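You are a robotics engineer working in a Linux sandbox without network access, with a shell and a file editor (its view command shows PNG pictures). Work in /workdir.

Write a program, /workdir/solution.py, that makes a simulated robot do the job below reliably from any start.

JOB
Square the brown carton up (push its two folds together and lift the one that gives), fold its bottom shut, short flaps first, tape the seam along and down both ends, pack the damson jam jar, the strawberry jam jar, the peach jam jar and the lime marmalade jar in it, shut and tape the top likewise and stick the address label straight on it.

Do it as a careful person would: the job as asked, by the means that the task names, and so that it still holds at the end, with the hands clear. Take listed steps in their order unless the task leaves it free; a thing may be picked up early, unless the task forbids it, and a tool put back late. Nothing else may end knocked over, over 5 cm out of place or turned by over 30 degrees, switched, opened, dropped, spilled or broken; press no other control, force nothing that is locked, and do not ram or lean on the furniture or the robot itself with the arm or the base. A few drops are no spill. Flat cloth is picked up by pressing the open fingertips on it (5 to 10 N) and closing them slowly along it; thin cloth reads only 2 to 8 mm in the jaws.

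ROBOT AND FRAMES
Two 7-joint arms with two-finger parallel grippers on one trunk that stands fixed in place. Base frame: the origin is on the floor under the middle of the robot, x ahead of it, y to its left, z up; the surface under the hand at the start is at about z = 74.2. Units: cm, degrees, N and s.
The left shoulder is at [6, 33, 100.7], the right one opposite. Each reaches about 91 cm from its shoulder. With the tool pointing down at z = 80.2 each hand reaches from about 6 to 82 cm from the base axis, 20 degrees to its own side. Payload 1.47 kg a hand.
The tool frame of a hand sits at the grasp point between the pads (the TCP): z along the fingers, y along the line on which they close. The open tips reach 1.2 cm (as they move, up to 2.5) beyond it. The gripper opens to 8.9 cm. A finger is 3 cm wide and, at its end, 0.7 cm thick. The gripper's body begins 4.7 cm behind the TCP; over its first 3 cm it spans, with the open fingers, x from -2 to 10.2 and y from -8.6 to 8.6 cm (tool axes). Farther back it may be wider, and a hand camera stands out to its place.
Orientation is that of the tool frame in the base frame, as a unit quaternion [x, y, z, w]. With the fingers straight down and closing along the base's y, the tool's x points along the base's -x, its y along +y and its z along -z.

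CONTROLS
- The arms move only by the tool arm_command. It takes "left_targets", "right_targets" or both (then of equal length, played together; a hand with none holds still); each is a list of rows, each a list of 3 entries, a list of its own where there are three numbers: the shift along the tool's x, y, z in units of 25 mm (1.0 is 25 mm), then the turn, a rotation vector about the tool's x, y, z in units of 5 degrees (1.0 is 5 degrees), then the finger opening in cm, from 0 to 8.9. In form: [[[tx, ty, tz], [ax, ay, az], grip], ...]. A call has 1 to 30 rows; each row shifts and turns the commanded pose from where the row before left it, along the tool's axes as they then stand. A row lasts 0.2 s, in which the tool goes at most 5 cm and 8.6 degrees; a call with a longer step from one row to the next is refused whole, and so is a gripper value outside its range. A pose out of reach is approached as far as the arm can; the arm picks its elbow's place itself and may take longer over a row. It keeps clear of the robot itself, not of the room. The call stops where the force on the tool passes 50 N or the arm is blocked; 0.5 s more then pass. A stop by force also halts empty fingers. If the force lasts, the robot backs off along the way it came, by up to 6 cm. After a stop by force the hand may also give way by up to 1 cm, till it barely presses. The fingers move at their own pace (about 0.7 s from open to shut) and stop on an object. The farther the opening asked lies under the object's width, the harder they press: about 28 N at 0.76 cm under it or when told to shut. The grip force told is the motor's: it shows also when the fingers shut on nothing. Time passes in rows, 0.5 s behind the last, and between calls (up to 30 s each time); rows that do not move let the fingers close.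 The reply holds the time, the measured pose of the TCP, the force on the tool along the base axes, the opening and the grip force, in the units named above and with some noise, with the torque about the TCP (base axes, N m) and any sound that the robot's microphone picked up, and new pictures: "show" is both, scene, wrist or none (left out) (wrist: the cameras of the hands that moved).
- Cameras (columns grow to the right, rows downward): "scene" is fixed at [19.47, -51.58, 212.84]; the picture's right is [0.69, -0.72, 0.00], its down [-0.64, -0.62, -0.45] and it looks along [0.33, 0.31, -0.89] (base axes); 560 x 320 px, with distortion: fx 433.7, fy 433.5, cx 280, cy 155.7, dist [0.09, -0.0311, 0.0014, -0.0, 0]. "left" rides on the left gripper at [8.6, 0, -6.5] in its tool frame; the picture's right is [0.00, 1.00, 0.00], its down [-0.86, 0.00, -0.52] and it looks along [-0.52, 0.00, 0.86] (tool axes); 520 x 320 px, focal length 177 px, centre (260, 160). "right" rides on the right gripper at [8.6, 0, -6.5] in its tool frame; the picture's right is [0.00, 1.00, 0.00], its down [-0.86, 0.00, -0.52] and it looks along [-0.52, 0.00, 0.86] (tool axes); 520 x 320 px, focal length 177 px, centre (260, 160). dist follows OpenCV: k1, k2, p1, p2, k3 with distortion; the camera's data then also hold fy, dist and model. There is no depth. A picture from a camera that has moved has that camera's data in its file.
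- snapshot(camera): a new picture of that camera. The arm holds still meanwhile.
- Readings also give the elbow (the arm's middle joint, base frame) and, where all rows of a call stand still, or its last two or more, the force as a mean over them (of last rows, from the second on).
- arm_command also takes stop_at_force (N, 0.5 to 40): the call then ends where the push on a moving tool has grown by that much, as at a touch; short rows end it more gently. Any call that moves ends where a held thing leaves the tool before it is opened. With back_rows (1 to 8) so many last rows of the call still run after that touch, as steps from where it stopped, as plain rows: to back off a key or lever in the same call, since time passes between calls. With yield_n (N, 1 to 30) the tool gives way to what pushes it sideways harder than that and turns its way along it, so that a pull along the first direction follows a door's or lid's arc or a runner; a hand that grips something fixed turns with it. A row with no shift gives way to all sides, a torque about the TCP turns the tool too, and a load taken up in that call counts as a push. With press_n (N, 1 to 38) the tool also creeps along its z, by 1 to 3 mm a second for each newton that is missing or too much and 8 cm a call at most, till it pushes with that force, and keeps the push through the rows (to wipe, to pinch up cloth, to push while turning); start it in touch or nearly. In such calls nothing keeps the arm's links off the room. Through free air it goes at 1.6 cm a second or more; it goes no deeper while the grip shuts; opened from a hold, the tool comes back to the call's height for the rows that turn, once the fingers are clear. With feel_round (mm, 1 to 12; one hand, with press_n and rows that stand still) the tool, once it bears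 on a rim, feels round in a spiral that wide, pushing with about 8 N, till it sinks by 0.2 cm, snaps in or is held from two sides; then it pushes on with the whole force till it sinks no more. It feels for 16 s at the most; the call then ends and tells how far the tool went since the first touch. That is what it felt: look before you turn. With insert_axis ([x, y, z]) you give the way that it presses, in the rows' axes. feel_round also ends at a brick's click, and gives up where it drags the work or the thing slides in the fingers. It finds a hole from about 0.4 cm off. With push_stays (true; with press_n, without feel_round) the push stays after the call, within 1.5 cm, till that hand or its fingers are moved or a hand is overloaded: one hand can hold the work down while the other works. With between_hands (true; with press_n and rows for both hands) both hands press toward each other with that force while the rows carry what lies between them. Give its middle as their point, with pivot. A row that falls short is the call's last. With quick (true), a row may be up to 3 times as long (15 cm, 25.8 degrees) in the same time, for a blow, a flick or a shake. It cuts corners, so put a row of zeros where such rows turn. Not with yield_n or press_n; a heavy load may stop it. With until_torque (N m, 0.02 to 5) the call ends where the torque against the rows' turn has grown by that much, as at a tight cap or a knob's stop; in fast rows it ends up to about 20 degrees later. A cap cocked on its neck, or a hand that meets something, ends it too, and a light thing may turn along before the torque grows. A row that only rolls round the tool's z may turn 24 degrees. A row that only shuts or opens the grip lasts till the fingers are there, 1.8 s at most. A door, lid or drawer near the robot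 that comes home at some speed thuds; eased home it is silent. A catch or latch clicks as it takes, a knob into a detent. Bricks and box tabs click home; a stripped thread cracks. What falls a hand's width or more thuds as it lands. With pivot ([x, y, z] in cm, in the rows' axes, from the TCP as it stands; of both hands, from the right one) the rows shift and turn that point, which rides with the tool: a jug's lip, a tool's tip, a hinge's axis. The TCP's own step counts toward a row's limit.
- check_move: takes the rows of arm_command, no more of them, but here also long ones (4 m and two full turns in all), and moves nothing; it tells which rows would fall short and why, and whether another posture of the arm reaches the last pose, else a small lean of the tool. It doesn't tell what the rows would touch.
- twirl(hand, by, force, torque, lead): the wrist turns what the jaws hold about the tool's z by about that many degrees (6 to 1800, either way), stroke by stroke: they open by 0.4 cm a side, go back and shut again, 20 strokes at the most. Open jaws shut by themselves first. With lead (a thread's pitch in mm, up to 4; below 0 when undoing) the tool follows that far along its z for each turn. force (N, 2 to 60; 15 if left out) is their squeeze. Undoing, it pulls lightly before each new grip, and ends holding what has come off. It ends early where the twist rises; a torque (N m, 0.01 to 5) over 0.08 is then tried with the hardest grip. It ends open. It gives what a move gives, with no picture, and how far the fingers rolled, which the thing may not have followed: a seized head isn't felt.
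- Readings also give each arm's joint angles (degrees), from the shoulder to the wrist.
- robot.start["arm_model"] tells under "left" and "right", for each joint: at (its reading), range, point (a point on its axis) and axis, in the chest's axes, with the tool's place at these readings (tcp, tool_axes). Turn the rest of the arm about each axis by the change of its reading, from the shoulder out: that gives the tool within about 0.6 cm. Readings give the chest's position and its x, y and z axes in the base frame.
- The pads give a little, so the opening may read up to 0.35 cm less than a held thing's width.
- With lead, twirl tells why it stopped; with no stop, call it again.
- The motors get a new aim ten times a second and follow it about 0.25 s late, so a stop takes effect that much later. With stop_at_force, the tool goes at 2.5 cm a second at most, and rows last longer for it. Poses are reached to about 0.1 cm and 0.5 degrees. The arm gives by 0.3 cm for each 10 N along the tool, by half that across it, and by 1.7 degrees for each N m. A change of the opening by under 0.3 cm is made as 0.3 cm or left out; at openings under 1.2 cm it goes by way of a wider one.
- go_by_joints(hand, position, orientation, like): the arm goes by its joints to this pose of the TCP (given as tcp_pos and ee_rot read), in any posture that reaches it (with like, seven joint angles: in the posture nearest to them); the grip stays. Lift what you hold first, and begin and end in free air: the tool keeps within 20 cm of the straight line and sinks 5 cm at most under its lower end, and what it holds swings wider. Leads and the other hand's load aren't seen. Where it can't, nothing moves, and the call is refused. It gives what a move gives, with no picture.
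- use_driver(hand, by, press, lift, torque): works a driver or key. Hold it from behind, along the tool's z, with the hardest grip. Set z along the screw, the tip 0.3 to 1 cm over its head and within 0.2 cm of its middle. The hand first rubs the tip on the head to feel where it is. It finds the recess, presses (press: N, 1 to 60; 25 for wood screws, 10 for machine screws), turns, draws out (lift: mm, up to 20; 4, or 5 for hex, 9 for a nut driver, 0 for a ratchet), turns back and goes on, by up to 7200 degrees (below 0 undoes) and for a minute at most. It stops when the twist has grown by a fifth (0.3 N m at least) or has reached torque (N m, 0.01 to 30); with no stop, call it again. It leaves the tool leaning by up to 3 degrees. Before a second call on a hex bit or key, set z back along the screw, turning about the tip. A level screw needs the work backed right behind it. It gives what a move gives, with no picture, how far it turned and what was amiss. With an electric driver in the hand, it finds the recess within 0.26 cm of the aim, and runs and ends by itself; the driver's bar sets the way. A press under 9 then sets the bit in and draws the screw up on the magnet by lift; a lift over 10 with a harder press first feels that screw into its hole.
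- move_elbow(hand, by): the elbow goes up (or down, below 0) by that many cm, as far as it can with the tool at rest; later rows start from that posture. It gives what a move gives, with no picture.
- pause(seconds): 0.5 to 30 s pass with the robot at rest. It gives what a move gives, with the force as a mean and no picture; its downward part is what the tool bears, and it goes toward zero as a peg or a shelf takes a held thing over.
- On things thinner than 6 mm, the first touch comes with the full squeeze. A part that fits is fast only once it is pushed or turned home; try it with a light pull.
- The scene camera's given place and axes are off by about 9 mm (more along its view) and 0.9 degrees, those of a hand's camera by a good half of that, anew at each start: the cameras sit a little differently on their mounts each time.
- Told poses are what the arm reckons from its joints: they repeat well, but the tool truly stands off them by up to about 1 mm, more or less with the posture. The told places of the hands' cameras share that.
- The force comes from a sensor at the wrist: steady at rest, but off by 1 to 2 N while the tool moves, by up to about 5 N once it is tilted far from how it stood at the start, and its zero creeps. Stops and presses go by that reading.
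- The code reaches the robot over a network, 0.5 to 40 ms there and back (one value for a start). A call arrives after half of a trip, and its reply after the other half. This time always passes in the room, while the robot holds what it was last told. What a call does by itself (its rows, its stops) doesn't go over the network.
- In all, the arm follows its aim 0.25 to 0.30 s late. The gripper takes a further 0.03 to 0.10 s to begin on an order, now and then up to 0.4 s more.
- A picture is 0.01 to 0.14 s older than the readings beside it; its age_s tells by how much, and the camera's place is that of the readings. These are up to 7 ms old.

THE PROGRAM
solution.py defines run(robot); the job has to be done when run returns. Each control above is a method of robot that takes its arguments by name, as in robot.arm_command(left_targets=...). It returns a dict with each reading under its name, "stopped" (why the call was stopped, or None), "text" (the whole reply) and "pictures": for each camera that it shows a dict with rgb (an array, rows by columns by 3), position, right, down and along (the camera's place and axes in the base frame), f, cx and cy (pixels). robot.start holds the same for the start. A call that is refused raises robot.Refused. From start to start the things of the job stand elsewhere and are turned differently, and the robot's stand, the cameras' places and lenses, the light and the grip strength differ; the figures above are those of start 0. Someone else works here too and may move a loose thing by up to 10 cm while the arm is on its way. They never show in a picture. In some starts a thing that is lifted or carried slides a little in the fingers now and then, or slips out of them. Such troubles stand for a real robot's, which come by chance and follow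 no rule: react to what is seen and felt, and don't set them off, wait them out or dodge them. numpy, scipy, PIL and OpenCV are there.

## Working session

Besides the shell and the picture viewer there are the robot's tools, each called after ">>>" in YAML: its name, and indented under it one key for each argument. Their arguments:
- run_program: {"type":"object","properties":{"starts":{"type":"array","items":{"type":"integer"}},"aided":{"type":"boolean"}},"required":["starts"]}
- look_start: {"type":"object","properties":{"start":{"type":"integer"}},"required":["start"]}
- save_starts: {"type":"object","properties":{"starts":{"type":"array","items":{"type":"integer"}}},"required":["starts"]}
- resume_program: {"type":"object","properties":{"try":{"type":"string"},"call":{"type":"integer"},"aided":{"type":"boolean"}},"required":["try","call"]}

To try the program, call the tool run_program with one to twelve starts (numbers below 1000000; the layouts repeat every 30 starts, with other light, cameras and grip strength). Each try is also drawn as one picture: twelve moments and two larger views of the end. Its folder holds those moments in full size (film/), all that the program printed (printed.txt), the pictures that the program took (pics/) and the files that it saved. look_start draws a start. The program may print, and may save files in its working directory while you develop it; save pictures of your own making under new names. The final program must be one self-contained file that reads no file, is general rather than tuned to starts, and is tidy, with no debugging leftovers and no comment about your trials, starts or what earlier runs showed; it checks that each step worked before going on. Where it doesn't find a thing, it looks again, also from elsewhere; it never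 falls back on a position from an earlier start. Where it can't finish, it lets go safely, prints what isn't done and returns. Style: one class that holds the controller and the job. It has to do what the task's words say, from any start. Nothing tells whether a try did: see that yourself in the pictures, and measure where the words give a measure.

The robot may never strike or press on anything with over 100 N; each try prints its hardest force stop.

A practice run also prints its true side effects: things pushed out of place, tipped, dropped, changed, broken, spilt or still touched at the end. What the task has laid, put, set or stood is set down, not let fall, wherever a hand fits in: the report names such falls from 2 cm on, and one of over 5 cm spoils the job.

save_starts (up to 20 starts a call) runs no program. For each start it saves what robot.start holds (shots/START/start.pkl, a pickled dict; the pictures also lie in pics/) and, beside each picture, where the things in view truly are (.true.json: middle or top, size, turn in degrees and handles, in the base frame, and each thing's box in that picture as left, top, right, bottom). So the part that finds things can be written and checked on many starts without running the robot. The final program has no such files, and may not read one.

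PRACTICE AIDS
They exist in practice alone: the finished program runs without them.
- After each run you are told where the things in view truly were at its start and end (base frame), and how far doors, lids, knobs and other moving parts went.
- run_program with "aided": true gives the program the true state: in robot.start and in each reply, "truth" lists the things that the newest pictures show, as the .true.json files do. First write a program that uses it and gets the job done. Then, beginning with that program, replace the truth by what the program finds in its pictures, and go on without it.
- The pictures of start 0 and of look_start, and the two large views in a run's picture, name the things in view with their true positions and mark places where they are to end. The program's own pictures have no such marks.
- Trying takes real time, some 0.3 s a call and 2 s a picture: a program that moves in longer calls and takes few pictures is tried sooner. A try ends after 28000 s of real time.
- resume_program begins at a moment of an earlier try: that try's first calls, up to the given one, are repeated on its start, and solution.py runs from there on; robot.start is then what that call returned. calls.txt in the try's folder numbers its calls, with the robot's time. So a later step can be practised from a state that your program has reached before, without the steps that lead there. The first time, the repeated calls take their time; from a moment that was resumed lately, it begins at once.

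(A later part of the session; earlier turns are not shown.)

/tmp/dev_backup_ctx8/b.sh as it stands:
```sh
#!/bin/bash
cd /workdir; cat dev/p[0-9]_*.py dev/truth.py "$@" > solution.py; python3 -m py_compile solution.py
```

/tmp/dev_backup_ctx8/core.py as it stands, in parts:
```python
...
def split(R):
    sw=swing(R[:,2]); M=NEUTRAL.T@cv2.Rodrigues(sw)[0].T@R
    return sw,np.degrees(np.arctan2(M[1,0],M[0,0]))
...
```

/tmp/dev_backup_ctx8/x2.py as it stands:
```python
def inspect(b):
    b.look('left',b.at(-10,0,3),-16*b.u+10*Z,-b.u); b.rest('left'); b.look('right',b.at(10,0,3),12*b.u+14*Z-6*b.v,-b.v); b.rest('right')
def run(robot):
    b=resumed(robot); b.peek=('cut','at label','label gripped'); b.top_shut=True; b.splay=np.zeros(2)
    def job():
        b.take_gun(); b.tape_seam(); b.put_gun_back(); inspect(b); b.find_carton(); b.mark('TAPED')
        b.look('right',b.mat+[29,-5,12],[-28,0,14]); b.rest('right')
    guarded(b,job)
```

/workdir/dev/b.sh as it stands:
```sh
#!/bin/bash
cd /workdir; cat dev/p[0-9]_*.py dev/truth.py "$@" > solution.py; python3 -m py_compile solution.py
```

>>> run_program:
  starts: [311,312,313,314,315,316,317,318,319,320,321,322]

```text
start 311: the program ran to its end; ended at 813 s after 480 calls; force stops 0; side effects: none; picture: runs/097_start311/film.png
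truly, at the start (base frame, cm): damson jam jar middle [58.6, -0.4, 77.1], turned 26.0 degrees; brown carton inside top [65.5, -24.9, 81.5], turned -77.0 degrees; strawberry jam jar middle [60.3, 17.1, 77.1], turned 13.0 degrees; peach jam jar middle [71.0, 18.0, 77.1], turned -95.0 degrees; lime marmalade jar middle [58.6, 8.1, 77.1], turned 110.0 degrees; address label middle [71.2, 2.6, 81.5], turned -87.0 degrees; brown carton left bottom flap middle [61.1, -22.8, 75.0], turned to 0.0 degrees (shut 90.0, open 0.0); brown carton front bottom flap middle [61.4, -25.9, 74.4], turned to 0.0 degrees (shut 90.0, open 0.0); brown carton left wall middle [68.6, -21.1, 75.0], turned to 2.0 degrees (shut 90.0, open 0.0); brown carton back bottom flap middle [64.6, -39.5, 75.3], turned to 0.0 degrees (shut 90.0, open 0.0); brown carton left top flap middle [76.2, -19.3, 75.0], turned to 0.0 degrees (shut 90.0, open 0.0); brown carton back wall middle [72.5, -37.6, 75.3], turned to 178.0 degrees (shut 90.0, open 0.0); brown carton front top flap middle [77.2, -22.2, 74.4], turned to 0.0 degrees (shut 90.0, open 0.0); label feeder middle [73.8, 2.7, 77.7], turned -87.0 degrees; brown carton back top flap middle [80.4, -35.8, 75.3], turned to 0.0 degrees (shut 90.0, open 0.0)
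truly, at the end (base frame, cm): brown carton middle [69.2, -19.0, 78.9], turned -45.0 degrees; damson jam jar middle [63.2, -19.1, 78.0], turned 23.0 degrees; brown carton inside top [64.1, -24.0, 75.0], turned -45.0 degrees; strawberry jam jar middle [69.5, -25.6, 78.0], turned -1.0 degrees; peach jam jar middle [64.7, 17.0, 77.1], turned -96.0 degrees; lime marmalade jar middle [58.6, 8.1, 77.1], turned 110.0 degrees; address label middle [71.2, 2.6, 81.5], turned -87.0 degrees; brown carton back top flap middle [57.7, -30.6, 86.5], turned to -33.6 degrees (shut 90.0, open 0.0); brown carton left top flap middle [57.0, -16.9, 86.7], turned to -0.8 degrees (shut 90.0, open 0.0); brown carton right top flap middle [71.4, -31.4, 86.7], turned to -1.4 degrees (shut 90.0, open 0.0); brown carton front top flap middle [70.4, -17.8, 86.7], turned to -27.4 degrees (shut 90.0, open 0.0); brown carton left wall middle [57.0, -16.9, 78.9], turned to 89.1 degrees (shut 90.0, open 0.0); brown carton right wall middle [71.3, -31.4, 78.9], turned to 89.1 degrees (shut 90.0, open 0.0); brown carton back bottom flap middle [61.7, -26.7, 74.4], turned to 89.9 degrees (shut 90.0, open 0.0); brown carton left bottom flap middle [59.5, -19.4, 74.7], turned to 89.7 degrees (shut 90.0, open 0.0)
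truly, parts that move: brown carton left bottom flap turns from 90 (shut) to 0 (open) degrees: 0 at the start, 0 to 102.3 on the way, 89.7 at the end; brown carton front bottom flap turns from 90 (shut) to 0 (open) degrees: 0 at the start, 0 to 90.3 on the way, 90 at the end; brown carton left wall turns from 90 (shut) to 0 (open) degrees: 2 at the start, 2 to 135 on the way, 89.1 at the end; brown carton back bottom flap turns from 90 (shut) to 0 (open) degrees: 0 at the start, 0 to 90.3 on the way, 89.9 at the end; brown carton left top flap turns from 90 (shut) to 0 (open) degrees: 0 at the start, -0.8 to 0 on the way, -0.8 at the end; brown carton back wall turns from 90 (shut) to 0 (open) degrees: 178 at the start, 45 to 178 on the way, 90.9 at the end; brown carton front top flap turns from 90 (shut) to 0 (open) degrees: 0 at the start, -63 to 1.2 on the way, -27.4 at the end; brown carton back top flap turns from 90 (shut) to 0 (open) degrees: 0 at the start, -60.8 to 2.3 on the way, -33.6 at the end
Stopped because the peach jam jar is not where it was. Not done: packing the peach jam jar, packing the lime marmalade jar, shutting and taping its top, sticking the label on.

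start 312: the program ran to its end; ended at 1121 s after 571 calls; force stops 0; side effects: none; picture: runs/097_start312/film.png
truly, at the start (base frame, cm): brown carton middle [60.9, -15.5, 74.4], turned -66.0 degrees; damson jam jar middle [54.4, 24.7, 77.1], turned -80.0 degrees; brown carton inside top [57.3, -17.1, 81.5], turned -66.0 degrees; strawberry jam jar middle [55.7, 6.3, 77.1], turned 39.0 degrees; peach jam jar middle [66.1, 25.8, 77.1], turned 80.0 degrees; lime marmalade jar middle [58.2, 15.3, 77.1], turned -108.0 degrees; address label middle [74.0, 12.6, 81.5], turned -83.0 degrees; brown carton left bottom flap middle [52.6, -15.9, 75.0], turned to 0.0 degrees (shut 90.0, open 0.0); brown carton front bottom flap middle [53.5, -18.8, 74.4], turned to 0.0 degrees (shut 90.0, open 0.0); brown carton left wall middle [59.7, -12.7, 75.0], turned to 2.0 degrees (shut 90.0, open 0.0); brown carton left top flap middle [66.7, -9.5, 75.0], turned to 0.0 degrees (shut 90.0, open 0.0); brown carton back bottom flap middle [59.2, -31.5, 75.3], turned to 0.0 degrees (shut 90.0, open 0.0); brown carton front top flap middle [68.3, -12.1, 74.4], turned to 0.0 degrees (shut 90.0, open 0.0); label feeder middle [76.6, 12.9, 77.7], turned -83.0 degrees; brown carton back wall middle [66.6, -28.2, 75.3], turned to 178.0 degrees (shut 90.0, open 0.0); brown carton back top flap middle [74.0, -24.9, 75.3], turned to 0.0 degrees (shut 90.0, open 0.0)
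truly, at the end (base frame, cm): brown carton middle [64.8, -12.4, 78.9], turned -38.0 degrees; address label middle [60.2, -18.3, 83.7], turned -128.0 degrees; brown carton back top flap middle [58.3, -21.0, 83.5], turned to 90.0 degrees (shut 90.0, open 0.0); brown carton back wall middle [56.1, -23.8, 78.9], turned to 90.5 degrees (shut 90.0, open 0.0); brown carton left top flap middle [55.2, -14.0, 83.1], turned to 89.7 degrees (shut 90.0, open 0.0); brown carton front top flap middle [62.6, -15.2, 83.5], turned to 90.0 degrees (shut 90.0, open 0.0); brown carton left wall middle [52.4, -11.9, 78.9], turned to 89.5 degrees (shut 90.0, open 0.0)
truly, parts that move: brown carton left bottom flap turns from 90 (shut) to 0 (open) degrees: 0 at the start, 0 to 101.4 on the way, 89.7 at the end; brown carton front bottom flap turns from 90 (shut) to 0 (open) degrees: 0 at the start, -0.1 to 90.3 on the way, 90 at the end; brown carton left wall turns from 90 (shut) to 0 (open) degrees: 2 at the start, 2 to 135 on the way, 89.5 at the end; brown carton left top flap turns from 90 (shut) to 0 (open) degrees: 0 at the start, -2.4 to 90 on the way, 89.7 at the end; brown carton back bottom flap turns from 90 (shut) to 0 (open) degrees: 0 at the start, -1.4 to 90.3 on the way, 90 at the end; brown carton front top flap turns from 90 (shut) to 0 (open) degrees: 0 at the start, -62.3 to 90.3 on the way, 90 at the end; brown carton back wall turns from 90 (shut) to 0 (open) degrees: 178 at the start, 45 to 178 on the way, 90.5 at the end; brown carton back top flap turns from 90 (shut) to 0 (open) degrees: 0 at the start, -60.9 to 90.3 on the way, 90 at the end

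start 313: the program ran to its end; ended at 1100 s after 560 calls; force stops 0; side effects: none; picture: runs/097_start313/film.png
truly, at the start (base frame, cm): damson jam jar middle [61.7, 13.0, 77.1], turned 1.0 degrees; brown carton inside top [65.8, -18.0, 81.5], turned -103.0 degrees; strawberry jam jar middle [60.1, 1.7, 77.1], turned -1.0 degrees; peach jam jar middle [82.0, 19.8, 77.1], turned -85.0 degrees; lime marmalade jar middle [69.1, 6.0, 77.1], turned -88.0 degrees; address label middle [79.7, 7.4, 81.5], turned -88.0 degrees; brown carton back bottom flap middle [58.7, -30.7, 75.3], turned to 0.0 degrees (shut 90.0, open 0.0); brown carton front bottom flap middle [61.7, -17.0, 74.4], turned to 0.0 degrees (shut 90.0, open 0.0); brown carton left bottom flap middle [62.8, -14.2, 75.0], turned to 0.0 degrees (shut 90.0, open 0.0); brown carton right bottom flap middle [58.4, -33.7, 74.6], turned to -0.0 degrees (shut 90.0, open 0.0); brown carton back wall middle [66.6, -32.5, 75.3], turned to 178.0 degrees (shut 90.0, open 0.0); brown carton left wall middle [70.3, -15.9, 75.0], turned to 2.0 degrees (shut 90.0, open 0.0)
truly, at the end (base frame, cm): brown carton middle [68.1, -16.6, 78.9], turned -42.0 degrees; address label middle [63.0, -21.9, 83.7], turned -132.0 degrees; brown carton back top flap middle [60.9, -24.7, 83.5], turned to 90.0 degrees (shut 90.0, open 0.0); brown carton left top flap middle [58.4, -17.5, 83.1], turned to 89.7 degrees (shut 90.0, open 0.0); brown carton back wall middle [58.6, -27.3, 78.9], turned to 90.3 degrees (shut 90.0, open 0.0); brown carton right top flap middle [68.3, -26.4, 83.1], turned to 89.7 degrees (shut 90.0, open 0.0); brown carton front top flap middle [65.7, -19.3, 83.5], turned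 to 90.0 degrees (shut 90.0, open 0.0); brown carton left wall middle [55.8, -15.2, 78.9], turned to 89.7 degrees (shut 90.0, open 0.0); brown carton right wall middle [70.9, -28.8, 78.9], turned to 89.7 degrees (shut 90.0, open 0.0)
truly, parts that move: brown carton back bottom flap turns from 90 (shut) to 0 (open) degrees: 0 at the start, 0 to 90.3 on the way, 90 at the end; brown carton front bottom flap turns from 90 (shut) to 0 (open) degrees: 0 at the start, -0.3 to 90.3 on the way, 90 at the end; brown carton left bottom flap turns from 90 (shut) to 0 (open) degrees: 0 at the start, 0 to 103.4 on the way, 89.7 at the end; brown carton right bottom flap turns from 90 (shut) to 0 (open) degrees: -0 at the start, -0 to 109 on the way, 89.7 at the end; brown carton back wall turns from 90 (shut) to 0 (open) degrees: 178 at the start, 45 to 178 on the way, 90.3 at the end; brown carton left wall turns from 90 (shut) to 0 (open) degrees: 2 at the start, 2 to 135 on the way, 89.7 at the end; brown carton left top flap turns from 90 (shut) to 0 (open) degrees: 0 at the start, -3.2 to 90 on the way, 89.7 at the end; brown carton front top flap turns from 90 (shut) to 0 (open) degrees: 0 at the start, -62.7 to 90.3 on the way, 90 at the end

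start 314: the program ran to its end; ended at 1090 s after 568 calls; force stops 0; side effects: none; picture: runs/097_start314/film.png
truly, at the start (base frame, cm): brown carton middle [50.9, -15.9, 74.4], turned -62.0 degrees; damson jam jar middle [49.4, 19.8, 77.1], turned 87.0 degrees; brown carton inside top [47.4, -17.7, 81.5], turned -62.0 degrees; strawberry jam jar middle [58.0, 26.3, 77.1], turned 88.0 degrees; peach jam jar middle [46.0, 11.2, 77.1], turned -12.0 degrees; lime marmalade jar middle [54.8, 11.4, 77.1], turned -114.0 degrees; address label middle [66.0, 13.0, 81.5], turned -90.0 degrees; label feeder middle [68.6, 13.0, 77.7], turned -90.0 degrees; brown carton left bottom flap middle [42.6, -16.9, 75.0], turned to 0.0 degrees (shut 90.0, open 0.0); brown carton front bottom flap middle [43.7, -19.7, 74.4], turned to 0.0 degrees (shut 90.0, open 0.0); brown carton left wall middle [49.5, -13.2, 75.0], turned to 2.0 degrees (shut 90.0, open 0.0); brown carton left top flap middle [56.3, -9.6, 75.0], turned to 0.0 degrees (shut 90.0, open 0.0); brown carton front top flap middle [58.1, -12.1, 74.4], turned to 0.0 degrees (shut 90.0, open 0.0); brown carton back bottom flap middle [50.3, -32.1, 75.3], turned to 0.0 degrees (shut 90.0, open 0.0); brown carton back wall middle [57.5, -28.2, 75.3], turned to 178.0 degrees (shut 90.0, open 0.0); biscuit press leaflet middle [85.6, 6.0, 87.3], turned 90.0 degrees
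truly, at the end (base frame, cm): brown carton middle [63.8, -10.2, 78.9], turned -36.0 degrees; address label middle [59.5, -16.2, 83.7], turned -125.0 degrees; brown carton back top flap middle [57.7, -19.1, 83.5], turned to 90.0 degrees (shut 90.0, open 0.0); brown carton back wall middle [55.6, -22.0, 78.9], turned to 90.9 degrees (shut 90.0, open 0.0); brown carton right top flap middle [65.1, -20.0, 83.1], turned to 89.7 degrees (shut 90.0, open 0.0); brown carton left top flap middle [54.4, -12.2, 83.1], turned to 89.7 degrees (shut 90.0, open 0.0); brown carton front top flap middle [61.8, -13.1, 83.5], turned to 90.0 degrees (shut 90.0, open 0.0); red tape gun middle [57.9, -50.8, 76.9], turned 0.0 degrees; brown carton left wall middle [51.5, -10.1, 78.9], turned to 89.1 degrees (shut 90.0, open 0.0)
truly, parts that move: brown carton left bottom flap turns from 90 (shut) to 0 (open) degrees: 0 at the start, 0 to 104.2 on the way, 89.7 at the end; brown carton front bottom flap turns from 90 (shut) to 0 (open) degrees: 0 at the start, -0.2 to 90.3 on the way, 90 at the end; brown carton left wall turns from 90 (shut) to 0 (open) degrees: 2 at the start, 2 to 135 on the way, 89.1 at the end; brown carton left top flap turns from 90 (shut) to 0 (open) degrees: 0 at the start, -2.7 to 90 on the way, 89.7 at the end; brown carton front top flap turns from 90 (shut) to 0 (open) degrees: 0 at the start, -62.6 to 90.3 on the way, 90 at the end; brown carton back bottom flap turns from 90 (shut) to 0 (open) degrees: 0 at the start, -2 to 90.3 on the way, 90 at the end; brown carton back wall turns from 90 (shut) to 0 (open) degrees: 178 at the start, 45 to 178 on the way, 90.9 at the end; brown carton back top flap turns from 90 (shut) to 0 (open) degrees: 0 at the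 start, -60.6 to 90.3 on the way, 90 at the end

start 315: the program ran to its end; ended at 1069 s after 555 calls; force stops 0; side effects: none; picture: runs/097_start315/film.png
truly, at the start (base frame, cm): damson jam jar middle [63.6, 12.1, 77.1], turned 109.0 degrees; brown carton inside top [60.1, -27.4, 81.5], turned -107.0 degrees; strawberry jam jar middle [51.0, 5.3, 77.1], turned -60.0 degrees; peach jam jar middle [51.8, -3.2, 77.1], turned 100.0 degrees; lime marmalade jar middle [60.0, 0.5, 77.1], turned 9.0 degrees; address label middle [73.8, -1.8, 81.5], turned -82.0 degrees; brown carton back bottom flap middle [52.0, -39.5, 75.3], turned to 0.0 degrees (shut 90.0, open 0.0); brown carton back wall middle [59.7, -41.9, 75.3], turned to 178.0 degrees (shut 90.0, open 0.0); brown carton front bottom flap middle [56.2, -26.2, 74.4], turned to 0.0 degrees (shut 90.0, open 0.0); brown carton left bottom flap middle [57.4, -23.4, 75.0], turned to 0.0 degrees (shut 90.0, open 0.0); brown carton left wall middle [64.8, -25.7, 75.0], turned to 2.0 degrees (shut 90.0, open 0.0); brown carton back top flap middle [67.5, -44.4, 75.3], turned to 0.0 degrees (shut 90.0, open 0.0); brown carton front top flap middle [71.7, -31.0, 74.4], turned to 0.0 degrees (shut 90.0, open 0.0); brown carton left top flap middle [72.2, -28.1, 75.0], turned to 0.0 degrees (shut 90.0, open 0.0); red tape gun middle [67.8, -66.3, 76.9], turned 7.0 degrees
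truly, at the end (base frame, cm): brown carton middle [66.4, -20.5, 78.9], turned -46.0 degrees; address label middle [61.0, -25.3, 83.7], turned -136.0 degrees; brown carton back top flap middle [58.8, -28.2, 83.5], turned to 90.0 degrees (shut 90.0, open 0.0); brown carton left top flap middle [56.7, -20.9, 83.1], turned to 89.7 degrees (shut 90.0, open 0.0); brown carton back wall middle [56.2, -30.7, 78.9], turned to 90.8 degrees (shut 90.0, open 0.0); brown carton right top flap middle [65.9, -30.4, 83.1], turned to 89.7 degrees (shut 90.0, open 0.0); brown carton front top flap middle [63.8, -23.0, 83.5], turned to 90.0 degrees (shut 90.0, open 0.0); brown carton left wall middle [54.2, -18.3, 78.9], turned to 89.2 degrees (shut 90.0, open 0.0)
truly, parts that move: brown carton back bottom flap turns from 90 (shut) to 0 (open) degrees: 0 at the start, 0 to 90.3 on the way, 90 at the end; brown carton back wall turns from 90 (shut) to 0 (open) degrees: 178 at the start, 45 to 178 on the way, 90.8 at the end; brown carton front bottom flap turns from 90 (shut) to 0 (open) degrees: 0 at the start, -0.5 to 90.3 on the way, 90 at the end; brown carton left bottom flap turns from 90 (shut) to 0 (open) degrees: 0 at the start, 0 to 102.3 on the way, 89.7 at the end; brown carton left wall turns from 90 (shut) to 0 (open) degrees: 2 at the start, 2 to 135 on the way, 89.2 at the end; brown carton back top flap turns from 90 (shut) to 0 (open) degrees: 0 at the start, -60 to 90.3 on the way, 90 at the end; brown carton front top flap turns from 90 (shut) to 0 (open) degrees: 0 at the start, -62.8 to 90.3 on the way, 90 at the end; brown carton left top flap turns from 90 (shut) to 0 (open) degrees: 0 at the start, -3.9 to 90 on the way, 89.7 at the end

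start 316: the program ran to its end; ended at 1102 s after 568 calls; force stops 0; side effects: none; picture: runs/097_start316/film.png
truly, at the start (base frame, cm): brown carton middle [61.6, -20.1, 74.4], turned -90.0 degrees; damson jam jar middle [53.1, 16.0, 77.1], turned -105.0 degrees; brown carton inside top [57.6, -20.1, 81.5], turned -90.0 degrees; strawberry jam jar middle [52.6, 4.3, 77.1], turned 130.0 degrees; peach jam jar middle [65.0, 18.1, 77.1], turned 14.0 degrees; lime marmalade jar middle [63.2, 5.2, 77.1], turned 116.0 degrees; address label middle [75.2, 8.2, 81.5], turned -85.0 degrees; brown carton left bottom flap middle [53.8, -17.0, 75.0], turned to 0.0 degrees (shut 90.0, open 0.0); brown carton front bottom flap middle [53.4, -20.0, 74.4], turned to 0.0 degrees (shut 90.0, open 0.0); brown carton back bottom flap middle [53.3, -34.0, 75.3], turned to 0.0 degrees (shut 90.0, open 0.0); brown carton left wall middle [61.6, -17.1, 75.0], turned to 2.0 degrees (shut 90.0, open 0.0); label feeder middle [77.8, 8.4, 77.7], turned -85.0 degrees; brown carton back wall middle [61.5, -34.1, 75.3], turned to 178.0 degrees (shut 90.0, open 0.0); brown carton left top flap middle [69.3, -17.1, 75.0], turned to 0.0 degrees (shut 90.0, open 0.0); brown carton front top flap middle [69.7, -20.2, 74.4], turned to 0.0 degrees (shut 90.0, open 0.0)
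truly, at the end (base frame, cm): brown carton middle [65.8, -15.6, 78.9], turned -42.0 degrees; address label middle [60.9, -21.1, 83.7], turned -131.0 degrees; brown carton back top flap middle [58.8, -23.8, 83.5], turned to 90.0 degrees (shut 90.0, open 0.0); brown carton back wall middle [56.4, -26.5, 78.9], turned to 91.0 degrees (shut 90.0, open 0.0); brown carton left top flap middle [56.2, -16.6, 83.1], turned to 89.7 degrees (shut 90.0, open 0.0); brown carton right top flap middle [66.0, -25.5, 83.1], turned to 89.7 degrees (shut 90.0, open 0.0); brown carton front top flap middle [63.4, -18.3, 83.5], turned to 90.0 degrees (shut 90.0, open 0.0); brown carton left wall middle [53.5, -14.3, 78.9], turned to 89.0 degrees (shut 90.0, open 0.0)
truly, parts that move: brown carton left bottom flap turns from 90 (shut) to 0 (open) degrees: 0 at the start, 0 to 101.7 on the way, 89.7 at the end; brown carton front bottom flap turns from 90 (shut) to 0 (open) degrees: 0 at the start, -0.4 to 90.3 on the way, 90 at the end; brown carton back bottom flap turns from 90 (shut) to 0 (open) degrees: 0 at the start, 0 to 90.3 on the way, 90 at the end; brown carton left wall turns from 90 (shut) to 0 (open) degrees: 2 at the start, 2 to 135 on the way, 89 at the end; brown carton back wall turns from 90 (shut) to 0 (open) degrees: 178 at the start, 45 to 178 on the way, 91 at the end; brown carton left top flap turns from 90 (shut) to 0 (open) degrees: 0 at the start, -2 to 90 on the way, 89.7 at the end; brown carton front top flap turns from 90 (shut) to 0 (open) degrees: 0 at the start, -62.8 to 90.3 on the way, 90 at the end; brown carton back top flap turns from 90 (shut) to 0 (open) degrees: 0 at the start, -61.6 to 90.3 on the way, 90 at the end

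start 317: the program ran to its end; ended at 1064 s after 559 calls; force stops 0; side effects: none; picture: runs/097_start317/film.png
truly, at the start (base frame, cm): brown carton middle [60.6, -22.0, 74.4], turned -108.0 degrees; damson jam jar middle [58.0, 3.3, 77.1], turned 87.0 degrees; brown carton inside top [56.9, -20.8, 81.5], turned -108.0 degrees; strawberry jam jar middle [48.9, 4.5, 77.1], turned 135.0 degrees; peach jam jar middle [53.7, 14.0, 77.1], turned 19.0 degrees; lime marmalade jar middle [68.8, 16.2, 77.1], turned 177.0 degrees; address label middle [71.0, 3.0, 81.5], turned -90.0 degrees; brown carton back bottom flap middle [48.6, -32.8, 75.3], turned to 0.0 degrees (shut 90.0, open 0.0); brown carton front bottom flap middle [52.9, -19.5, 74.4], turned to 0.0 degrees (shut 90.0, open 0.0); brown carton left bottom flap middle [54.2, -16.8, 75.0], turned to 0.0 degrees (shut 90.0, open 0.0); brown carton right bottom flap middle [48.0, -35.8, 74.6], turned to -0.0 degrees (shut 90.0, open 0.0); brown carton back wall middle [56.3, -35.3, 75.3], turned to 178.0 degrees (shut 90.0, open 0.0); brown carton left wall middle [61.6, -19.2, 75.0], turned to 2.0 degrees (shut 90.0, open 0.0); label feeder middle [73.6, 3.0, 77.7], turned -90.0 degrees; brown carton back top flap middle [64.0, -37.8, 75.3], turned to 0.0 degrees (shut 90.0, open 0.0); brown carton left top flap middle [68.9, -21.6, 75.0], turned to 0.0 degrees (shut 90.0, open 0.0)
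truly, at the end (base frame, cm): brown carton middle [66.3, -16.5, 78.9], turned -41.0 degrees; address label middle [61.4, -21.5, 83.7], turned -131.0 degrees; brown carton back top flap middle [59.3, -24.7, 83.5], turned to 90.0 degrees (shut 90.0, open 0.0); brown carton left top flap middle [56.6, -17.6, 83.1], turned to 89.7 degrees (shut 90.0, open 0.0); brown carton back wall middle [56.9, -27.4, 78.9], turned to 90.2 degrees (shut 90.0, open 0.0); brown carton front top flap middle [64.0, -19.2, 83.5], turned to 90.1 degrees (shut 90.0, open 0.0); brown carton left wall middle [53.9, -15.2, 78.9], turned to 89.8 degrees (shut 90.0, open 0.0)
truly, parts that move: brown carton back bottom flap turns from 90 (shut) to 0 (open) degrees: 0 at the start, 0 to 90.3 on the way, 90 at the end; brown carton front bottom flap turns from 90 (shut) to 0 (open) degrees: 0 at the start, -0.1 to 90.3 on the way, 90 at the end; brown carton left bottom flap turns from 90 (shut) to 0 (open) degrees: 0 at the start, 0 to 102.6 on the way, 89.7 at the end; brown carton right bottom flap turns from 90 (shut) to 0 (open) degrees: -0 at the start, -0 to 106.5 on the way, 89.7 at the end; brown carton back wall turns from 90 (shut) to 0 (open) degrees: 178 at the start, 45 to 178 on the way, 90.2 at the end; brown carton left wall turns from 90 (shut) to 0 (open) degrees: 2 at the start, 2 to 135 on the way, 89.8 at the end; brown carton back top flap turns from 90 (shut) to 0 (open) degrees: 0 at the start, -61.3 to 90.3 on the way, 90 at the end; brown carton left top flap turns from 90 (shut) to 0 (open) degrees: 0 at the start, -4.1 to 90 on the way, 89.7 at the end

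start 318: the program ran to its end; ended at 1115 s after 591 calls; force stops 0; side effects: none; picture: runs/097_start318/film.png
truly, at the start (base frame, cm): damson jam jar middle [52.7, 1.9, 77.1], turned -3.0 degrees; brown carton inside top [62.9, -24.8, 81.5], turned -105.0 degrees; strawberry jam jar middle [60.8, -6.2, 77.1], turned 46.0 degrees; peach jam jar middle [53.0, -6.3, 77.1], turned 178.0 degrees; lime marmalade jar middle [59.8, 11.0, 77.1], turned 147.0 degrees; address label middle [71.2, 3.8, 81.5], turned -86.0 degrees; brown carton back bottom flap middle [55.1, -37.2, 75.3], turned to 0.0 degrees (shut 90.0, open 0.0); brown carton front bottom flap middle [58.9, -23.7, 74.4], turned to 0.0 degrees (shut 90.0, open 0.0); brown carton left bottom flap middle [60.0, -20.9, 75.0], turned to 0.0 degrees (shut 90.0, open 0.0); brown carton right bottom flap middle [54.7, -40.2, 74.6], turned to -0.0 degrees (shut 90.0, open 0.0); brown carton back wall middle [63.0, -39.3, 75.3], turned to 178.0 degrees (shut 90.0, open 0.0); brown carton left wall middle [67.5, -22.9, 75.0], turned to 2.0 degrees (shut 90.0, open 0.0); brown carton back top flap middle [70.8, -41.5, 75.3], turned to 0.0 degrees (shut 90.0, open 0.0); brown carton left top flap middle [75.0, -25.0, 75.0], turned to 0.0 degrees (shut 90.0, open 0.0); brown carton front top flap middle [74.5, -28.0, 74.4], turned to 0.0 degrees (shut 90.0, open 0.0); label feeder middle [73.8, 4.0, 77.7], turned -86.0 degrees
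truly, at the end (base frame, cm): brown carton middle [65.7, -20.5, 78.9], turned -46.0 degrees; address label middle [60.4, -25.6, 83.7], turned -136.0 degrees; brown carton back top flap middle [58.0, -28.1, 83.5], turned to 90.0 degrees (shut 90.0, open 0.0); brown carton left top flap middle [56.0, -20.8, 83.1], turned to 89.7 degrees (shut 90.0, open 0.0); brown carton back wall middle [55.4, -30.6, 78.9], turned to 90.7 degrees (shut 90.0, open 0.0); brown carton front top flap middle [63.1, -23.0, 83.5], turned to 90.0 degrees (shut 90.0, open 0.0); brown carton left wall middle [53.5, -18.2, 78.9], turned to 89.3 degrees (shut 90.0, open 0.0)
truly, parts that move: brown carton back bottom flap turns from 90 (shut) to 0 (open) degrees: 0 at the start, -1.5 to 90.4 on the way, 90 at the end; brown carton front bottom flap turns from 90 (shut) to 0 (open) degrees: 0 at the start, -0.2 to 90.3 on the way, 90 at the end; brown carton left bottom flap turns from 90 (shut) to 0 (open) degrees: 0 at the start, 0 to 101.1 on the way, 89.7 at the end; brown carton right bottom flap turns from 90 (shut) to 0 (open) degrees: -0 at the start, -0 to 106.1 on the way, 89.7 at the end; brown carton back wall turns from 90 (shut) to 0 (open) degrees: 178 at the start, 45 to 178 on the way, 90.7 at the end; brown carton left wall turns from 90 (shut) to 0 (open) degrees: 2 at the start, 2 to 135 on the way, 89.3 at the end; brown carton back top flap turns from 90 (shut) to 0 (open) degrees: 0 at the start, -61.1 to 90.3 on the way, 90 at the end; brown carton left top flap turns from 90 (shut) to 0 (open) degrees: 0 at the start, -1.5 to 90 on the way, 89.7 at the end

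start 319: the program ran to its end; ended at 1909 s after 992 calls; force stops 0; side effects: none; picture: runs/097_start319/film.png
truly, at the start (base frame, cm): brown carton middle [66.7, -11.9, 74.4], turned -89.0 degrees; damson jam jar middle [65.0, 21.2, 77.1], turned 55.0 degrees; brown carton inside top [62.8, -12.0, 81.5], turned -89.0 degrees; strawberry jam jar middle [65.4, 10.8, 77.1], turned 173.0 degrees; peach jam jar middle [74.9, 24.1, 77.1], turned 25.0 degrees; lime marmalade jar middle [74.5, 10.0, 77.1], turned 81.0 degrees; address label middle [86.0, 13.0, 81.5], turned -90.0 degrees; brown carton left bottom flap middle [58.9, -9.0, 75.0], turned to 0.0 degrees (shut 90.0, open 0.0); brown carton front bottom flap middle [58.6, -12.0, 74.4], turned to 0.0 degrees (shut 90.0, open 0.0); brown carton back bottom flap middle [58.8, -26.0, 75.3], turned to 0.0 degrees (shut 90.0, open 0.0); brown carton left wall middle [66.7, -8.9, 75.0], turned to 2.0 degrees (shut 90.0, open 0.0); brown carton back wall middle [66.9, -25.9, 75.3], turned to 178.0 degrees (shut 90.0, open 0.0); brown carton left top flap middle [74.4, -8.8, 75.0], turned to 0.0 degrees (shut 90.0, open 0.0); brown carton front top flap middle [74.9, -11.8, 74.4], turned to 0.0 degrees (shut 90.0, open 0.0); brown carton back top flap middle [75.0, -25.8, 75.3], turned to 0.0 degrees (shut 90.0, open 0.0)
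truly, at the end (base frame, cm): brown carton middle [72.3, -14.2, 78.9], turned -40.0 degrees; address label middle [67.7, -19.2, 83.7], turned -129.0 degrees; brown carton back top flap middle [65.5, -22.5, 83.5], turned to 89.9 degrees (shut 90.0, open 0.0); brown carton back wall middle [63.2, -25.2, 78.9], turned to 90.1 degrees (shut 90.0, open 0.0); brown carton left top flap middle [62.7, -15.5, 83.1], turned to 89.7 degrees (shut 90.0, open 0.0); brown carton right top flap middle [72.9, -23.9, 83.1], turned to 89.7 degrees (shut 90.0, open 0.0); brown carton front top flap middle [70.1, -16.9, 83.5], turned to 90.0 degrees (shut 90.0, open 0.0); brown carton left wall middle [59.9, -13.2, 78.9], turned to 89.9 degrees (shut 90.0, open 0.0)
truly, parts that move: brown carton left bottom flap turns from 90 (shut) to 0 (open) degrees: 0 at the start, 0 to 100.9 on the way, 89.7 at the end; brown carton front bottom flap turns from 90 (shut) to 0 (open) degrees: 0 at the start, -1.5 to 90.3 on the way, 90 at the end; brown carton back bottom flap turns from 90 (shut) to 0 (open) degrees: 0 at the start, -1.5 to 90.3 on the way, 90 at the end; brown carton left wall turns from 90 (shut) to 0 (open) degrees: 2 at the start, 2 to 135 on the way, 89.9 at the end; brown carton back wall turns from 90 (shut) to 0 (open) degrees: 178 at the start, 45 to 178 on the way, 90.1 at the end; brown carton left top flap turns from 90 (shut) to 0 (open) degrees: 0 at the start, -3.5 to 90 on the way, 89.7 at the end; brown carton front top flap turns from 90 (shut) to 0 (open) degrees: 0 at the start, -62.6 to 90.3 on the way, 90 at the end; brown carton back top flap turns from 90 (shut) to 0 (open) degrees: 0 at the start, -60 to 90.3 on the way, 89.9 at the end

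start 320: the program ran to its end; ended at 1110 s after 577 calls; force stops 0; side effects: none; picture: runs/097_start320/film.png
truly, at the start (base frame, cm): damson jam jar middle [59.3, 4.7, 77.1], turned 158.0 degrees; brown carton inside top [63.3, -27.0, 81.5], turned -88.0 degrees; strawberry jam jar middle [58.8, -4.7, 77.1], turned -127.0 degrees; peach jam jar middle [66.9, 11.2, 77.1], turned -7.0 degrees; lime marmalade jar middle [69.8, -2.0, 77.1], turned 8.0 degrees; address label middle [80.7, -0.5, 81.5], turned -89.0 degrees; brown carton front bottom flap middle [59.1, -27.1, 74.4], turned to 0.0 degrees (shut 90.0, open 0.0); brown carton left bottom flap middle [59.4, -24.1, 75.0], turned to 0.0 degrees (shut 90.0, open 0.0); brown carton back bottom flap middle [59.6, -41.1, 75.3], turned to 0.0 degrees (shut 90.0, open 0.0); brown carton left wall middle [67.1, -23.8, 75.0], turned to 2.0 degrees (shut 90.0, open 0.0); brown carton back wall middle [67.8, -40.8, 75.3], turned to 178.0 degrees (shut 90.0, open 0.0); brown carton left top flap middle [74.9, -23.5, 75.0], turned to 0.0 degrees (shut 90.0, open 0.0); brown carton front top flap middle [75.4, -26.5, 74.4], turned to 0.0 degrees (shut 90.0, open 0.0); brown carton back top flap middle [75.9, -40.5, 75.3], turned to 0.0 degrees (shut 90.0, open 0.0)
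truly, at the end (base frame, cm): brown carton middle [68.7, -21.7, 78.9], turned -47.0 degrees; address label middle [63.3, -26.5, 83.7], turned -137.0 degrees; brown carton back top flap middle [60.8, -29.0, 83.5], turned to 90.0 degrees (shut 90.0, open 0.0); brown carton left top flap middle [58.9, -21.7, 83.1], turned to 89.7 degrees (shut 90.0, open 0.0); brown carton back wall middle [58.1, -31.4, 78.9], turned to 90.2 degrees (shut 90.0, open 0.0); brown carton right top flap middle [67.9, -31.4, 83.1], turned to 89.7 degrees (shut 90.0, open 0.0); brown carton front top flap middle [66.1, -24.1, 83.5], turned to 90.0 degrees (shut 90.0, open 0.0); brown carton left wall middle [56.5, -19.1, 78.9], turned to 89.8 degrees (shut 90.0, open 0.0); brown carton right wall middle [70.3, -34.1, 78.9], turned to 89.8 degrees (shut 90.0, open 0.0)
truly, parts that move: brown carton front bottom flap turns from 90 (shut) to 0 (open) degrees: 0 at the start, 0 to 90.3 on the way, 90 at the end; brown carton left bottom flap turns from 90 (shut) to 0 (open) degrees: 0 at the start, 0 to 100 on the way, 89.7 at the end; brown carton back bottom flap turns from 90 (shut) to 0 (open) degrees: 0 at the start, 0 to 90.3 on the way, 90 at the end; brown carton left wall turns from 90 (shut) to 0 (open) degrees: 2 at the start, 2 to 135 on the way, 89.8 at the end; brown carton back wall turns from 90 (shut) to 0 (open) degrees: 178 at the start, 45 to 178 on the way, 90.2 at the end; brown carton left top flap turns from 90 (shut) to 0 (open) degrees: 0 at the start, -1.5 to 90 on the way, 89.7 at the end; brown carton front top flap turns from 90 (shut) to 0 (open) degrees: 0 at the start, -62.8 to 90.3 on the way, 90 at the end; brown carton back top flap turns from 90 (shut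) to 0 (open) degrees: 0 at the start, -60.2 to 90.3 on the way, 90 at the end

start 321: the program ran to its end; ended at 835 s after 437 calls; force stops 0; side effects: none; picture: runs/097_start321/film.png
truly, at the start (base frame, cm): brown carton middle [60.9, -10.0, 74.4], turned -96.0 degrees; damson jam jar middle [60.5, 24.8, 77.1], turned 36.0 degrees; brown carton inside top [57.0, -9.6, 81.5], turned -96.0 degrees; strawberry jam jar middle [53.1, 12.2, 77.1], turned -3.0 degrees; peach jam jar middle [73.3, 24.4, 77.1], turned -159.0 degrees; lime marmalade jar middle [60.8, 7.7, 77.1], turned -64.0 degrees; address label middle [74.9, 11.9, 81.5], turned -92.0 degrees; brown carton back bottom flap middle [51.3, -23.1, 75.3], turned to 0.0 degrees (shut 90.0, open 0.0); brown carton front bottom flap middle [52.8, -9.1, 74.4], turned to 0.0 degrees (shut 90.0, open 0.0); brown carton left bottom flap middle [53.5, -6.2, 75.0], turned to 0.0 degrees (shut 90.0, open 0.0); brown carton back wall middle [59.4, -23.9, 75.3], turned to 178.0 degrees (shut 90.0, open 0.0); brown carton left wall middle [61.2, -7.0, 75.0], turned to 2.0 degrees (shut 90.0, open 0.0); brown carton back top flap middle [67.5, -24.8, 75.3], turned to 0.0 degrees (shut 90.0, open 0.0); brown carton left top flap middle [68.9, -7.8, 75.0], turned to 0.0 degrees (shut 90.0, open 0.0); brown carton front top flap middle [69.0, -10.9, 74.4], turned to 0.0 degrees (shut 90.0, open 0.0); label feeder middle [77.5, 11.8, 77.7], turned -92.0 degrees
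truly, at the end (base frame, cm): brown carton middle [63.8, -12.4, 78.9], turned -34.0 degrees; damson jam jar middle [57.3, -13.5, 78.0], turned 64.0 degrees; brown carton inside top [59.9, -18.4, 75.0], turned -34.0 degrees; strawberry jam jar middle [65.2, -18.3, 78.0], turned 42.0 degrees; peach jam jar middle [62.7, -23.2, 78.0], turned 173.0 degrees; lime marmalade jar middle [52.2, 2.4, 76.7], turned -36.0 degrees; address label middle [74.9, 11.9, 81.5], turned -92.0 degrees; brown carton back top flap middle [55.0, -26.2, 86.5], turned to -33.2 degrees (shut 90.0, open 0.0); brown carton left top flap middle [51.4, -12.8, 86.7], turned to -1.4 degrees (shut 90.0, open 0.0); brown carton right top flap middle [68.5, -24.2, 86.7], turned to -1.4 degrees (shut 90.0, open 0.0); brown carton back wall middle [56.1, -24.6, 78.9], turned to 91.2 degrees (shut 90.0, open 0.0); brown carton front top flap middle [64.7, -11.1, 86.7], turned to -27.3 degrees (shut 90.0, open 0.0); brown carton left wall middle [51.5, -12.9, 78.9], turned to 88.8 degrees (shut 90.0, open 0.0); brown carton right wall middle [68.5, -24.1, 78.9], turned to 88.8 degrees (shut 90.0, open 0.0); brown carton back bottom flap middle [58.1, -21.6, 74.4], turned to 90.0 degrees (shut 90.0, open 0.0)
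truly, parts that move: brown carton back bottom flap turns from 90 (shut) to 0 (open) degrees: 0 at the start, 0 to 90.3 on the way, 90 at the end; brown carton front bottom flap turns from 90 (shut) to 0 (open) degrees: 0 at the start, 0 to 90.3 on the way, 90 at the end; brown carton left bottom flap turns from 90 (shut) to 0 (open) degrees: 0 at the start, 0 to 103.5 on the way, 89.7 at the end; brown carton back wall turns from 90 (shut) to 0 (open) degrees: 178 at the start, 45.7 to 178 on the way, 91.2 at the end; brown carton left wall turns from 90 (shut) to 0 (open) degrees: 2 at the start, 2 to 134.3 on the way, 88.8 at the end; brown carton back top flap turns from 90 (shut) to 0 (open) degrees: 0 at the start, -60.1 to 1.8 on the way, -33.2 at the end; brown carton left top flap turns from 90 (shut) to 0 (open) degrees: 0 at the start, -1.5 to 0 on the way, -1.4 at the end; brown carton front top flap turns from 90 (shut) to 0 (open) degrees: 0 at the start, -62.8 to 0.6 on the way, -27.3 at the end
Stopped because a jar did not get down to its place. Not done: packing the lime marmalade jar, shutting and taping its top, sticking the label on.

start 322: the program ran to its end; ended at 1141 s after 588 calls; force stops 0; side effects: none; picture: runs/097_start322/film.png
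truly, at the start (base frame, cm): damson jam jar middle [60.3, 21.1, 77.1], turned 140.0 degrees; brown carton inside top [67.1, -17.1, 81.5], turned -107.0 degrees; strawberry jam jar middle [60.4, 8.1, 77.1], turned -168.0 degrees; peach jam jar middle [70.6, 21.1, 77.1], turned -137.0 degrees; lime marmalade jar middle [68.1, 4.4, 77.1], turned 112.0 degrees; address label middle [81.0, 8.0, 81.5], turned -90.0 degrees; brown carton back bottom flap middle [59.1, -29.3, 75.3], turned to 0.0 degrees (shut 90.0, open 0.0); brown carton front bottom flap middle [63.1, -15.9, 74.4], turned to 0.0 degrees (shut 90.0, open 0.0); brown carton left bottom flap middle [64.4, -13.1, 75.0], turned to 0.0 degrees (shut 90.0, open 0.0); brown carton right bottom flap middle [58.6, -32.2, 74.6], turned to -0.0 degrees (shut 90.0, open 0.0)
truly, at the end (base frame, cm): brown carton middle [67.7, -15.3, 78.9], turned -42.0 degrees; address label middle [62.6, -20.4, 83.7], turned -132.0 degrees; brown carton back top flap middle [60.3, -23.2, 83.5], turned to 90.0 degrees (shut 90.0, open 0.0); brown carton back wall middle [57.9, -25.9, 78.9], turned to 89.6 degrees (shut 90.0, open 0.0); brown carton left top flap middle [57.9, -16.2, 83.1], turned to 89.7 degrees (shut 90.0, open 0.0); brown carton right top flap middle [67.7, -25.0, 83.1], turned to 89.7 degrees (shut 90.0, open 0.0); brown carton front top flap middle [65.3, -18.0, 83.5], turned to 90.0 degrees (shut 90.0, open 0.0); brown carton left wall middle [55.2, -13.7, 78.9], turned to 90.4 degrees (shut 90.0, open 0.0)
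truly, parts that move: brown carton back bottom flap turns from 90 (shut) to 0 (open) degrees: 0 at the start, 0 to 90.3 on the way, 90 at the end; brown carton front bottom flap turns from 90 (shut) to 0 (open) degrees: 0 at the start, -0.3 to 90.3 on the way, 90 at the end; brown carton left bottom flap turns from 90 (shut) to 0 (open) degrees: 0 at the start, 0 to 101.9 on the way, 89.7 at the end; brown carton right bottom flap turns from 90 (shut) to 0 (open) degrees: -0 at the start, -0 to 106.3 on the way, 89.7 at the end; brown carton back wall turns from 90 (shut) to 0 (open) degrees: 178 at the start, 45 to 178 on the way, 89.6 at the end; brown carton left wall turns from 90 (shut) to 0 (open) degrees: 2 at the start, 2 to 135 on the way, 90.4 at the end; brown carton left top flap turns from 90 (shut) to 0 (open) degrees: 0 at the start, -4 to 90 on the way, 89.7 at the end; brown carton front top flap turns from 90 (shut) to 0 (open) degrees: 0 at the start, -62.4 to 90.3 on the way, 90 at the end
```

```bash
cd /workdir; ls runs/097_start311 runs/097_start311/pics | tail -50 | tr '\n' ' '; echo; sed -n '335,400p' runs/097_start311/calls.txt | cut -c1-110 | awk 'NR%1==0' | head -40; cat dev/r.sh; cat dev/x2.py
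```

```text
425_left.json 425_left.png 434_right.json 434_right.png 436_left.json 436_left.png 440_left.json 440_left.png 444_right.json 444_right.png 449_left.json 449_left.png 452_left.json 452_left.png 455_left.json 455_left.png 457_left.json 457_left.png 469_right.json 469_right.png 471_left.json 471_left.png 475_left.json 475_left.png 479_right.json 479_right.png 484_left.json 484_left.png 487_left.json 487_left.png 490_left.json 490_left.png 492_left.json 492_left.png 501_right.json 501_right.png 503_left.json 503_left.png 507_left.json 507_left.png 511_right.json 511_right.png 516_left.json 516_left.png 519_left.json 519_left.png 522_left.json 522_left.png 524_left.json 524_left.png 
335 643.1 s arm_command
336 643.1 s snapshot
337 644.9 s go_by_joints
338 647.8 s arm_command
339 647.8 s snapshot
340 649.2 s arm_command
341 651.1 s arm_command
342 651.1 s snapshot
343 652.3 s arm_command
344 653.7 s arm_command
345 653.7 s snapshot
346 656.2 s arm_command
347 656.2 s snapshot
348 657.1 s arm_command
349 658.6 s arm_command
350 659.6 s arm_command
351 661.5 s go_by_joints
352 662.2 s arm_command
353 663.0 s go_by_joints
354 664.3 s arm_command
355 664.3 s snapshot
356 667.0 s arm_command
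357 667.0 s snapshot
358 667.9 s arm_command
359 669.7 s go_by_joints
360 672.2 s arm_command
361 672.2 s snapshot
362 673.3 s arm_command
363 675.2 s go_by_joints
364 676.6 s arm_command
365 676.6 s snapshot
366 677.8 s arm_command
367 679.5 s go_by_joints
368 680.2 s go_by_joints
369 683.3 s arm_command
370 683.3 s snapshot
371 685.3 s arm_command
372 688.6 s arm_command
373 688.6 s snapshot
374 689.9 s arm_command
#!/bin/bash
# r.sh try call xN.py : build for resume_program with the packer's state after that call
cd /workdir; python3 - "$1" "$2" > /tmp/state.py <<'P'
import pickle,sys,base64
f=open(f'/workdir/runs/{sys.argv[1]}/states.pkl','rb')
while True:
    n,d=pickle.load(f)
    if n==int(sys.argv[2]): break
print('STATE=%r'%base64.b64encode(pickle.dumps(d)))
P
dev/b.sh /tmp/state.py $3
def run(robot):
    b=resumed(robot); b.peek=('jar down',); b.tried_grasps=[]
    Dev.steps=lambda s: CartonPacker.steps(s)[10:11]
    b.do_job(); b.state()
```

View /workdir/runs/097_start321/film.png

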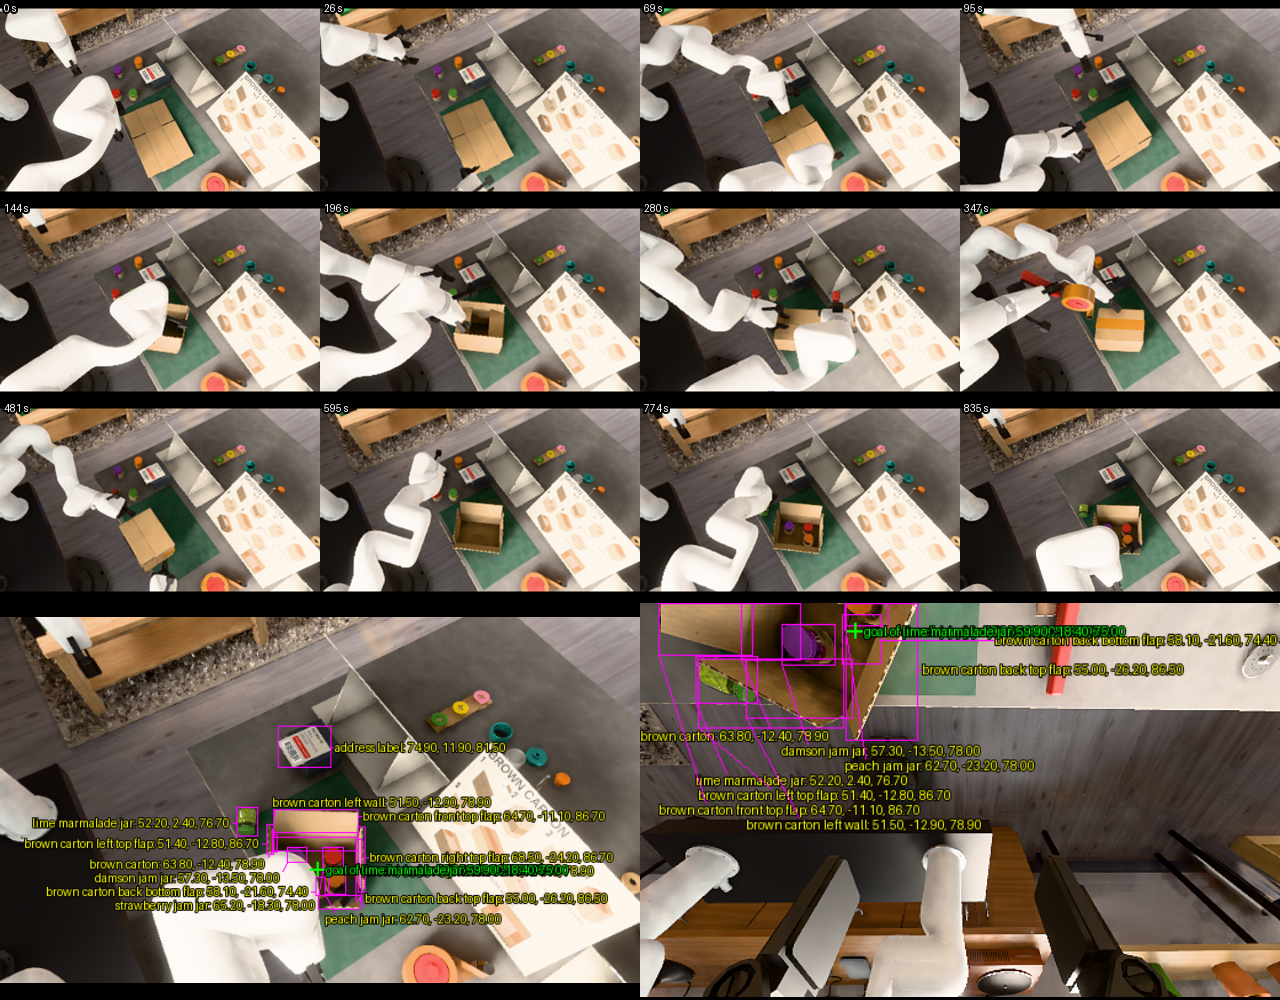

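```bash
cd /workdir && ls runs/097_start321/pics/*.png | tail -24 | xargs -n1 basename | tr '\n' ' '; echo; awk '$1>=352' runs/097_start321/calls.txt | awk '{printf "%s:%s:%s ", $1,$2,substr($4,1,4)}'; echo; cat runs/097_start321/pics/$(ls runs/097_start321/pics | grep json | tail -1); cat > /tmp/last.py <<'E'
import sys,glob,cv2,numpy as np
R,a,b=sys.argv[1],int(sys.argv[2]),int(sys.argv[3]); F=sorted(glob.glob('/workdir/runs/'+R+'/pics/*.png'))[a:b or None]
ims=[]
for f in F:
    i=cv2.imread(f); cv2.putText(i,f.split('/')[-1][:-4],(5,22),0,0.8,(0,255,255),2); ims.append(cv2.resize(i,(390,240),interpolation=cv2.INTER_AREA))
while len(ims)%4: ims.append(ims[0]*0)
cv2.imwrite('/workdir/v/a.png',np.vstack([np.hstack(ims[k:k+4]) for k in range(0,len(ims),4)]))
E
cp /tmp/last.py dev/last.py; python3 dev/last.py 097_start321 -16 0
```

```text
246_right.png 268_right.png 287_right.png 306_right.png 314_right.png 327_right.png 330_left.png 336_left.png 350_right.png 363_right.png 366_right.png 379_right.png 382_left.png 397_right.png 410_right.png 413_left.png 427_right.png 429_left.png 433_right.png 445_right.png 447_left.png 451_right.png 464_right.png 472_right.png 
352:686.2:arm_ 353:688.5:arm_ 354:690.2:arm_ 355:691.7:arm_ 356:696.2:arm_ 357:704.7:arm_ 358:705.6:arm_ 359:707.2:arm_ 360:708.4:arm_ 361:709.5:go_b 362:711.6:arm_ 363:711.6:snap 364:713.4:go_b 365:716.2:arm_ 366:716.2:snap 367:717.5:arm_ 368:719.8:arm_ 369:721.5:arm_ 370:723.1:arm_ 371:724.1:arm_ 372:725.4:arm_ 373:726.8:arm_ 374:727.8:arm_ 375:730.0:go_b 376:730.8:arm_ 377:731.5:go_b 378:733.9:arm_ 379:733.9:snap 380:736.2:arm_ 381:736.2:snap 382:738.1:arm_ 383:739.9:go_b 384:744.0:arm_ 385:744.0:snap 386:745.5:arm_ 387:747.9:arm_ 388:749.4:arm_ 389:750.1:arm_ 390:750.9:go_b 391:751.8:arm_ 392:753.6:arm_ 393:754.5:arm_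 394:755.5:arm_ 395:757.9:go_b 396:760.3:arm_ 397:760.3:snap 398:762.8:arm_ 399:762.9:snap 400:764.2:arm_ 401:765.9:go_b 402:769.3:arm_ 403:769.3:snap 404:771.7:arm_ 405:774.1:arm_ 406:775.8:arm_ 407:777.2:arm_ 408:780.1:arm_ 409:784.9:arm_ 410:785.9:arm_ 411:786.7:arm_ 412:787.4:go_b 413:788.8:arm_ 414:791.3:arm_ 415:791.3:snap 416:795.9:arm_ 417:800.7:arm_ 418:801.9:arm_ 419:802.6:arm_ 420:803.4:go_b 421:804.6:arm_ 422:807.1:arm_ 423:807.1:snap 424:812.1:arm_ 425:816.7:arm_ 426:817.9:arm_ 427:819.0:arm_ 428:821.6:arm_ 429:824.4:arm_ 430:825.3:arm_ 431:827.7:arm_ 432:828.4:arm_ 433:829.2:go_b 434:830.7:arm_ 435:831.9:arm_ 436:832.8:arm_ 437:835.2:go_b 
{"position": [59.64, -17.97, 120.24], "right": [-0.0027, -1.0, -0.0018], "down": [-0.9719, 0.0021, 0.2353], "along": [-0.2353, 0.0024, -0.9719], "f": 177.4, "cx": 260.0, "cy": 160.0, "age_s": 0.044}
```

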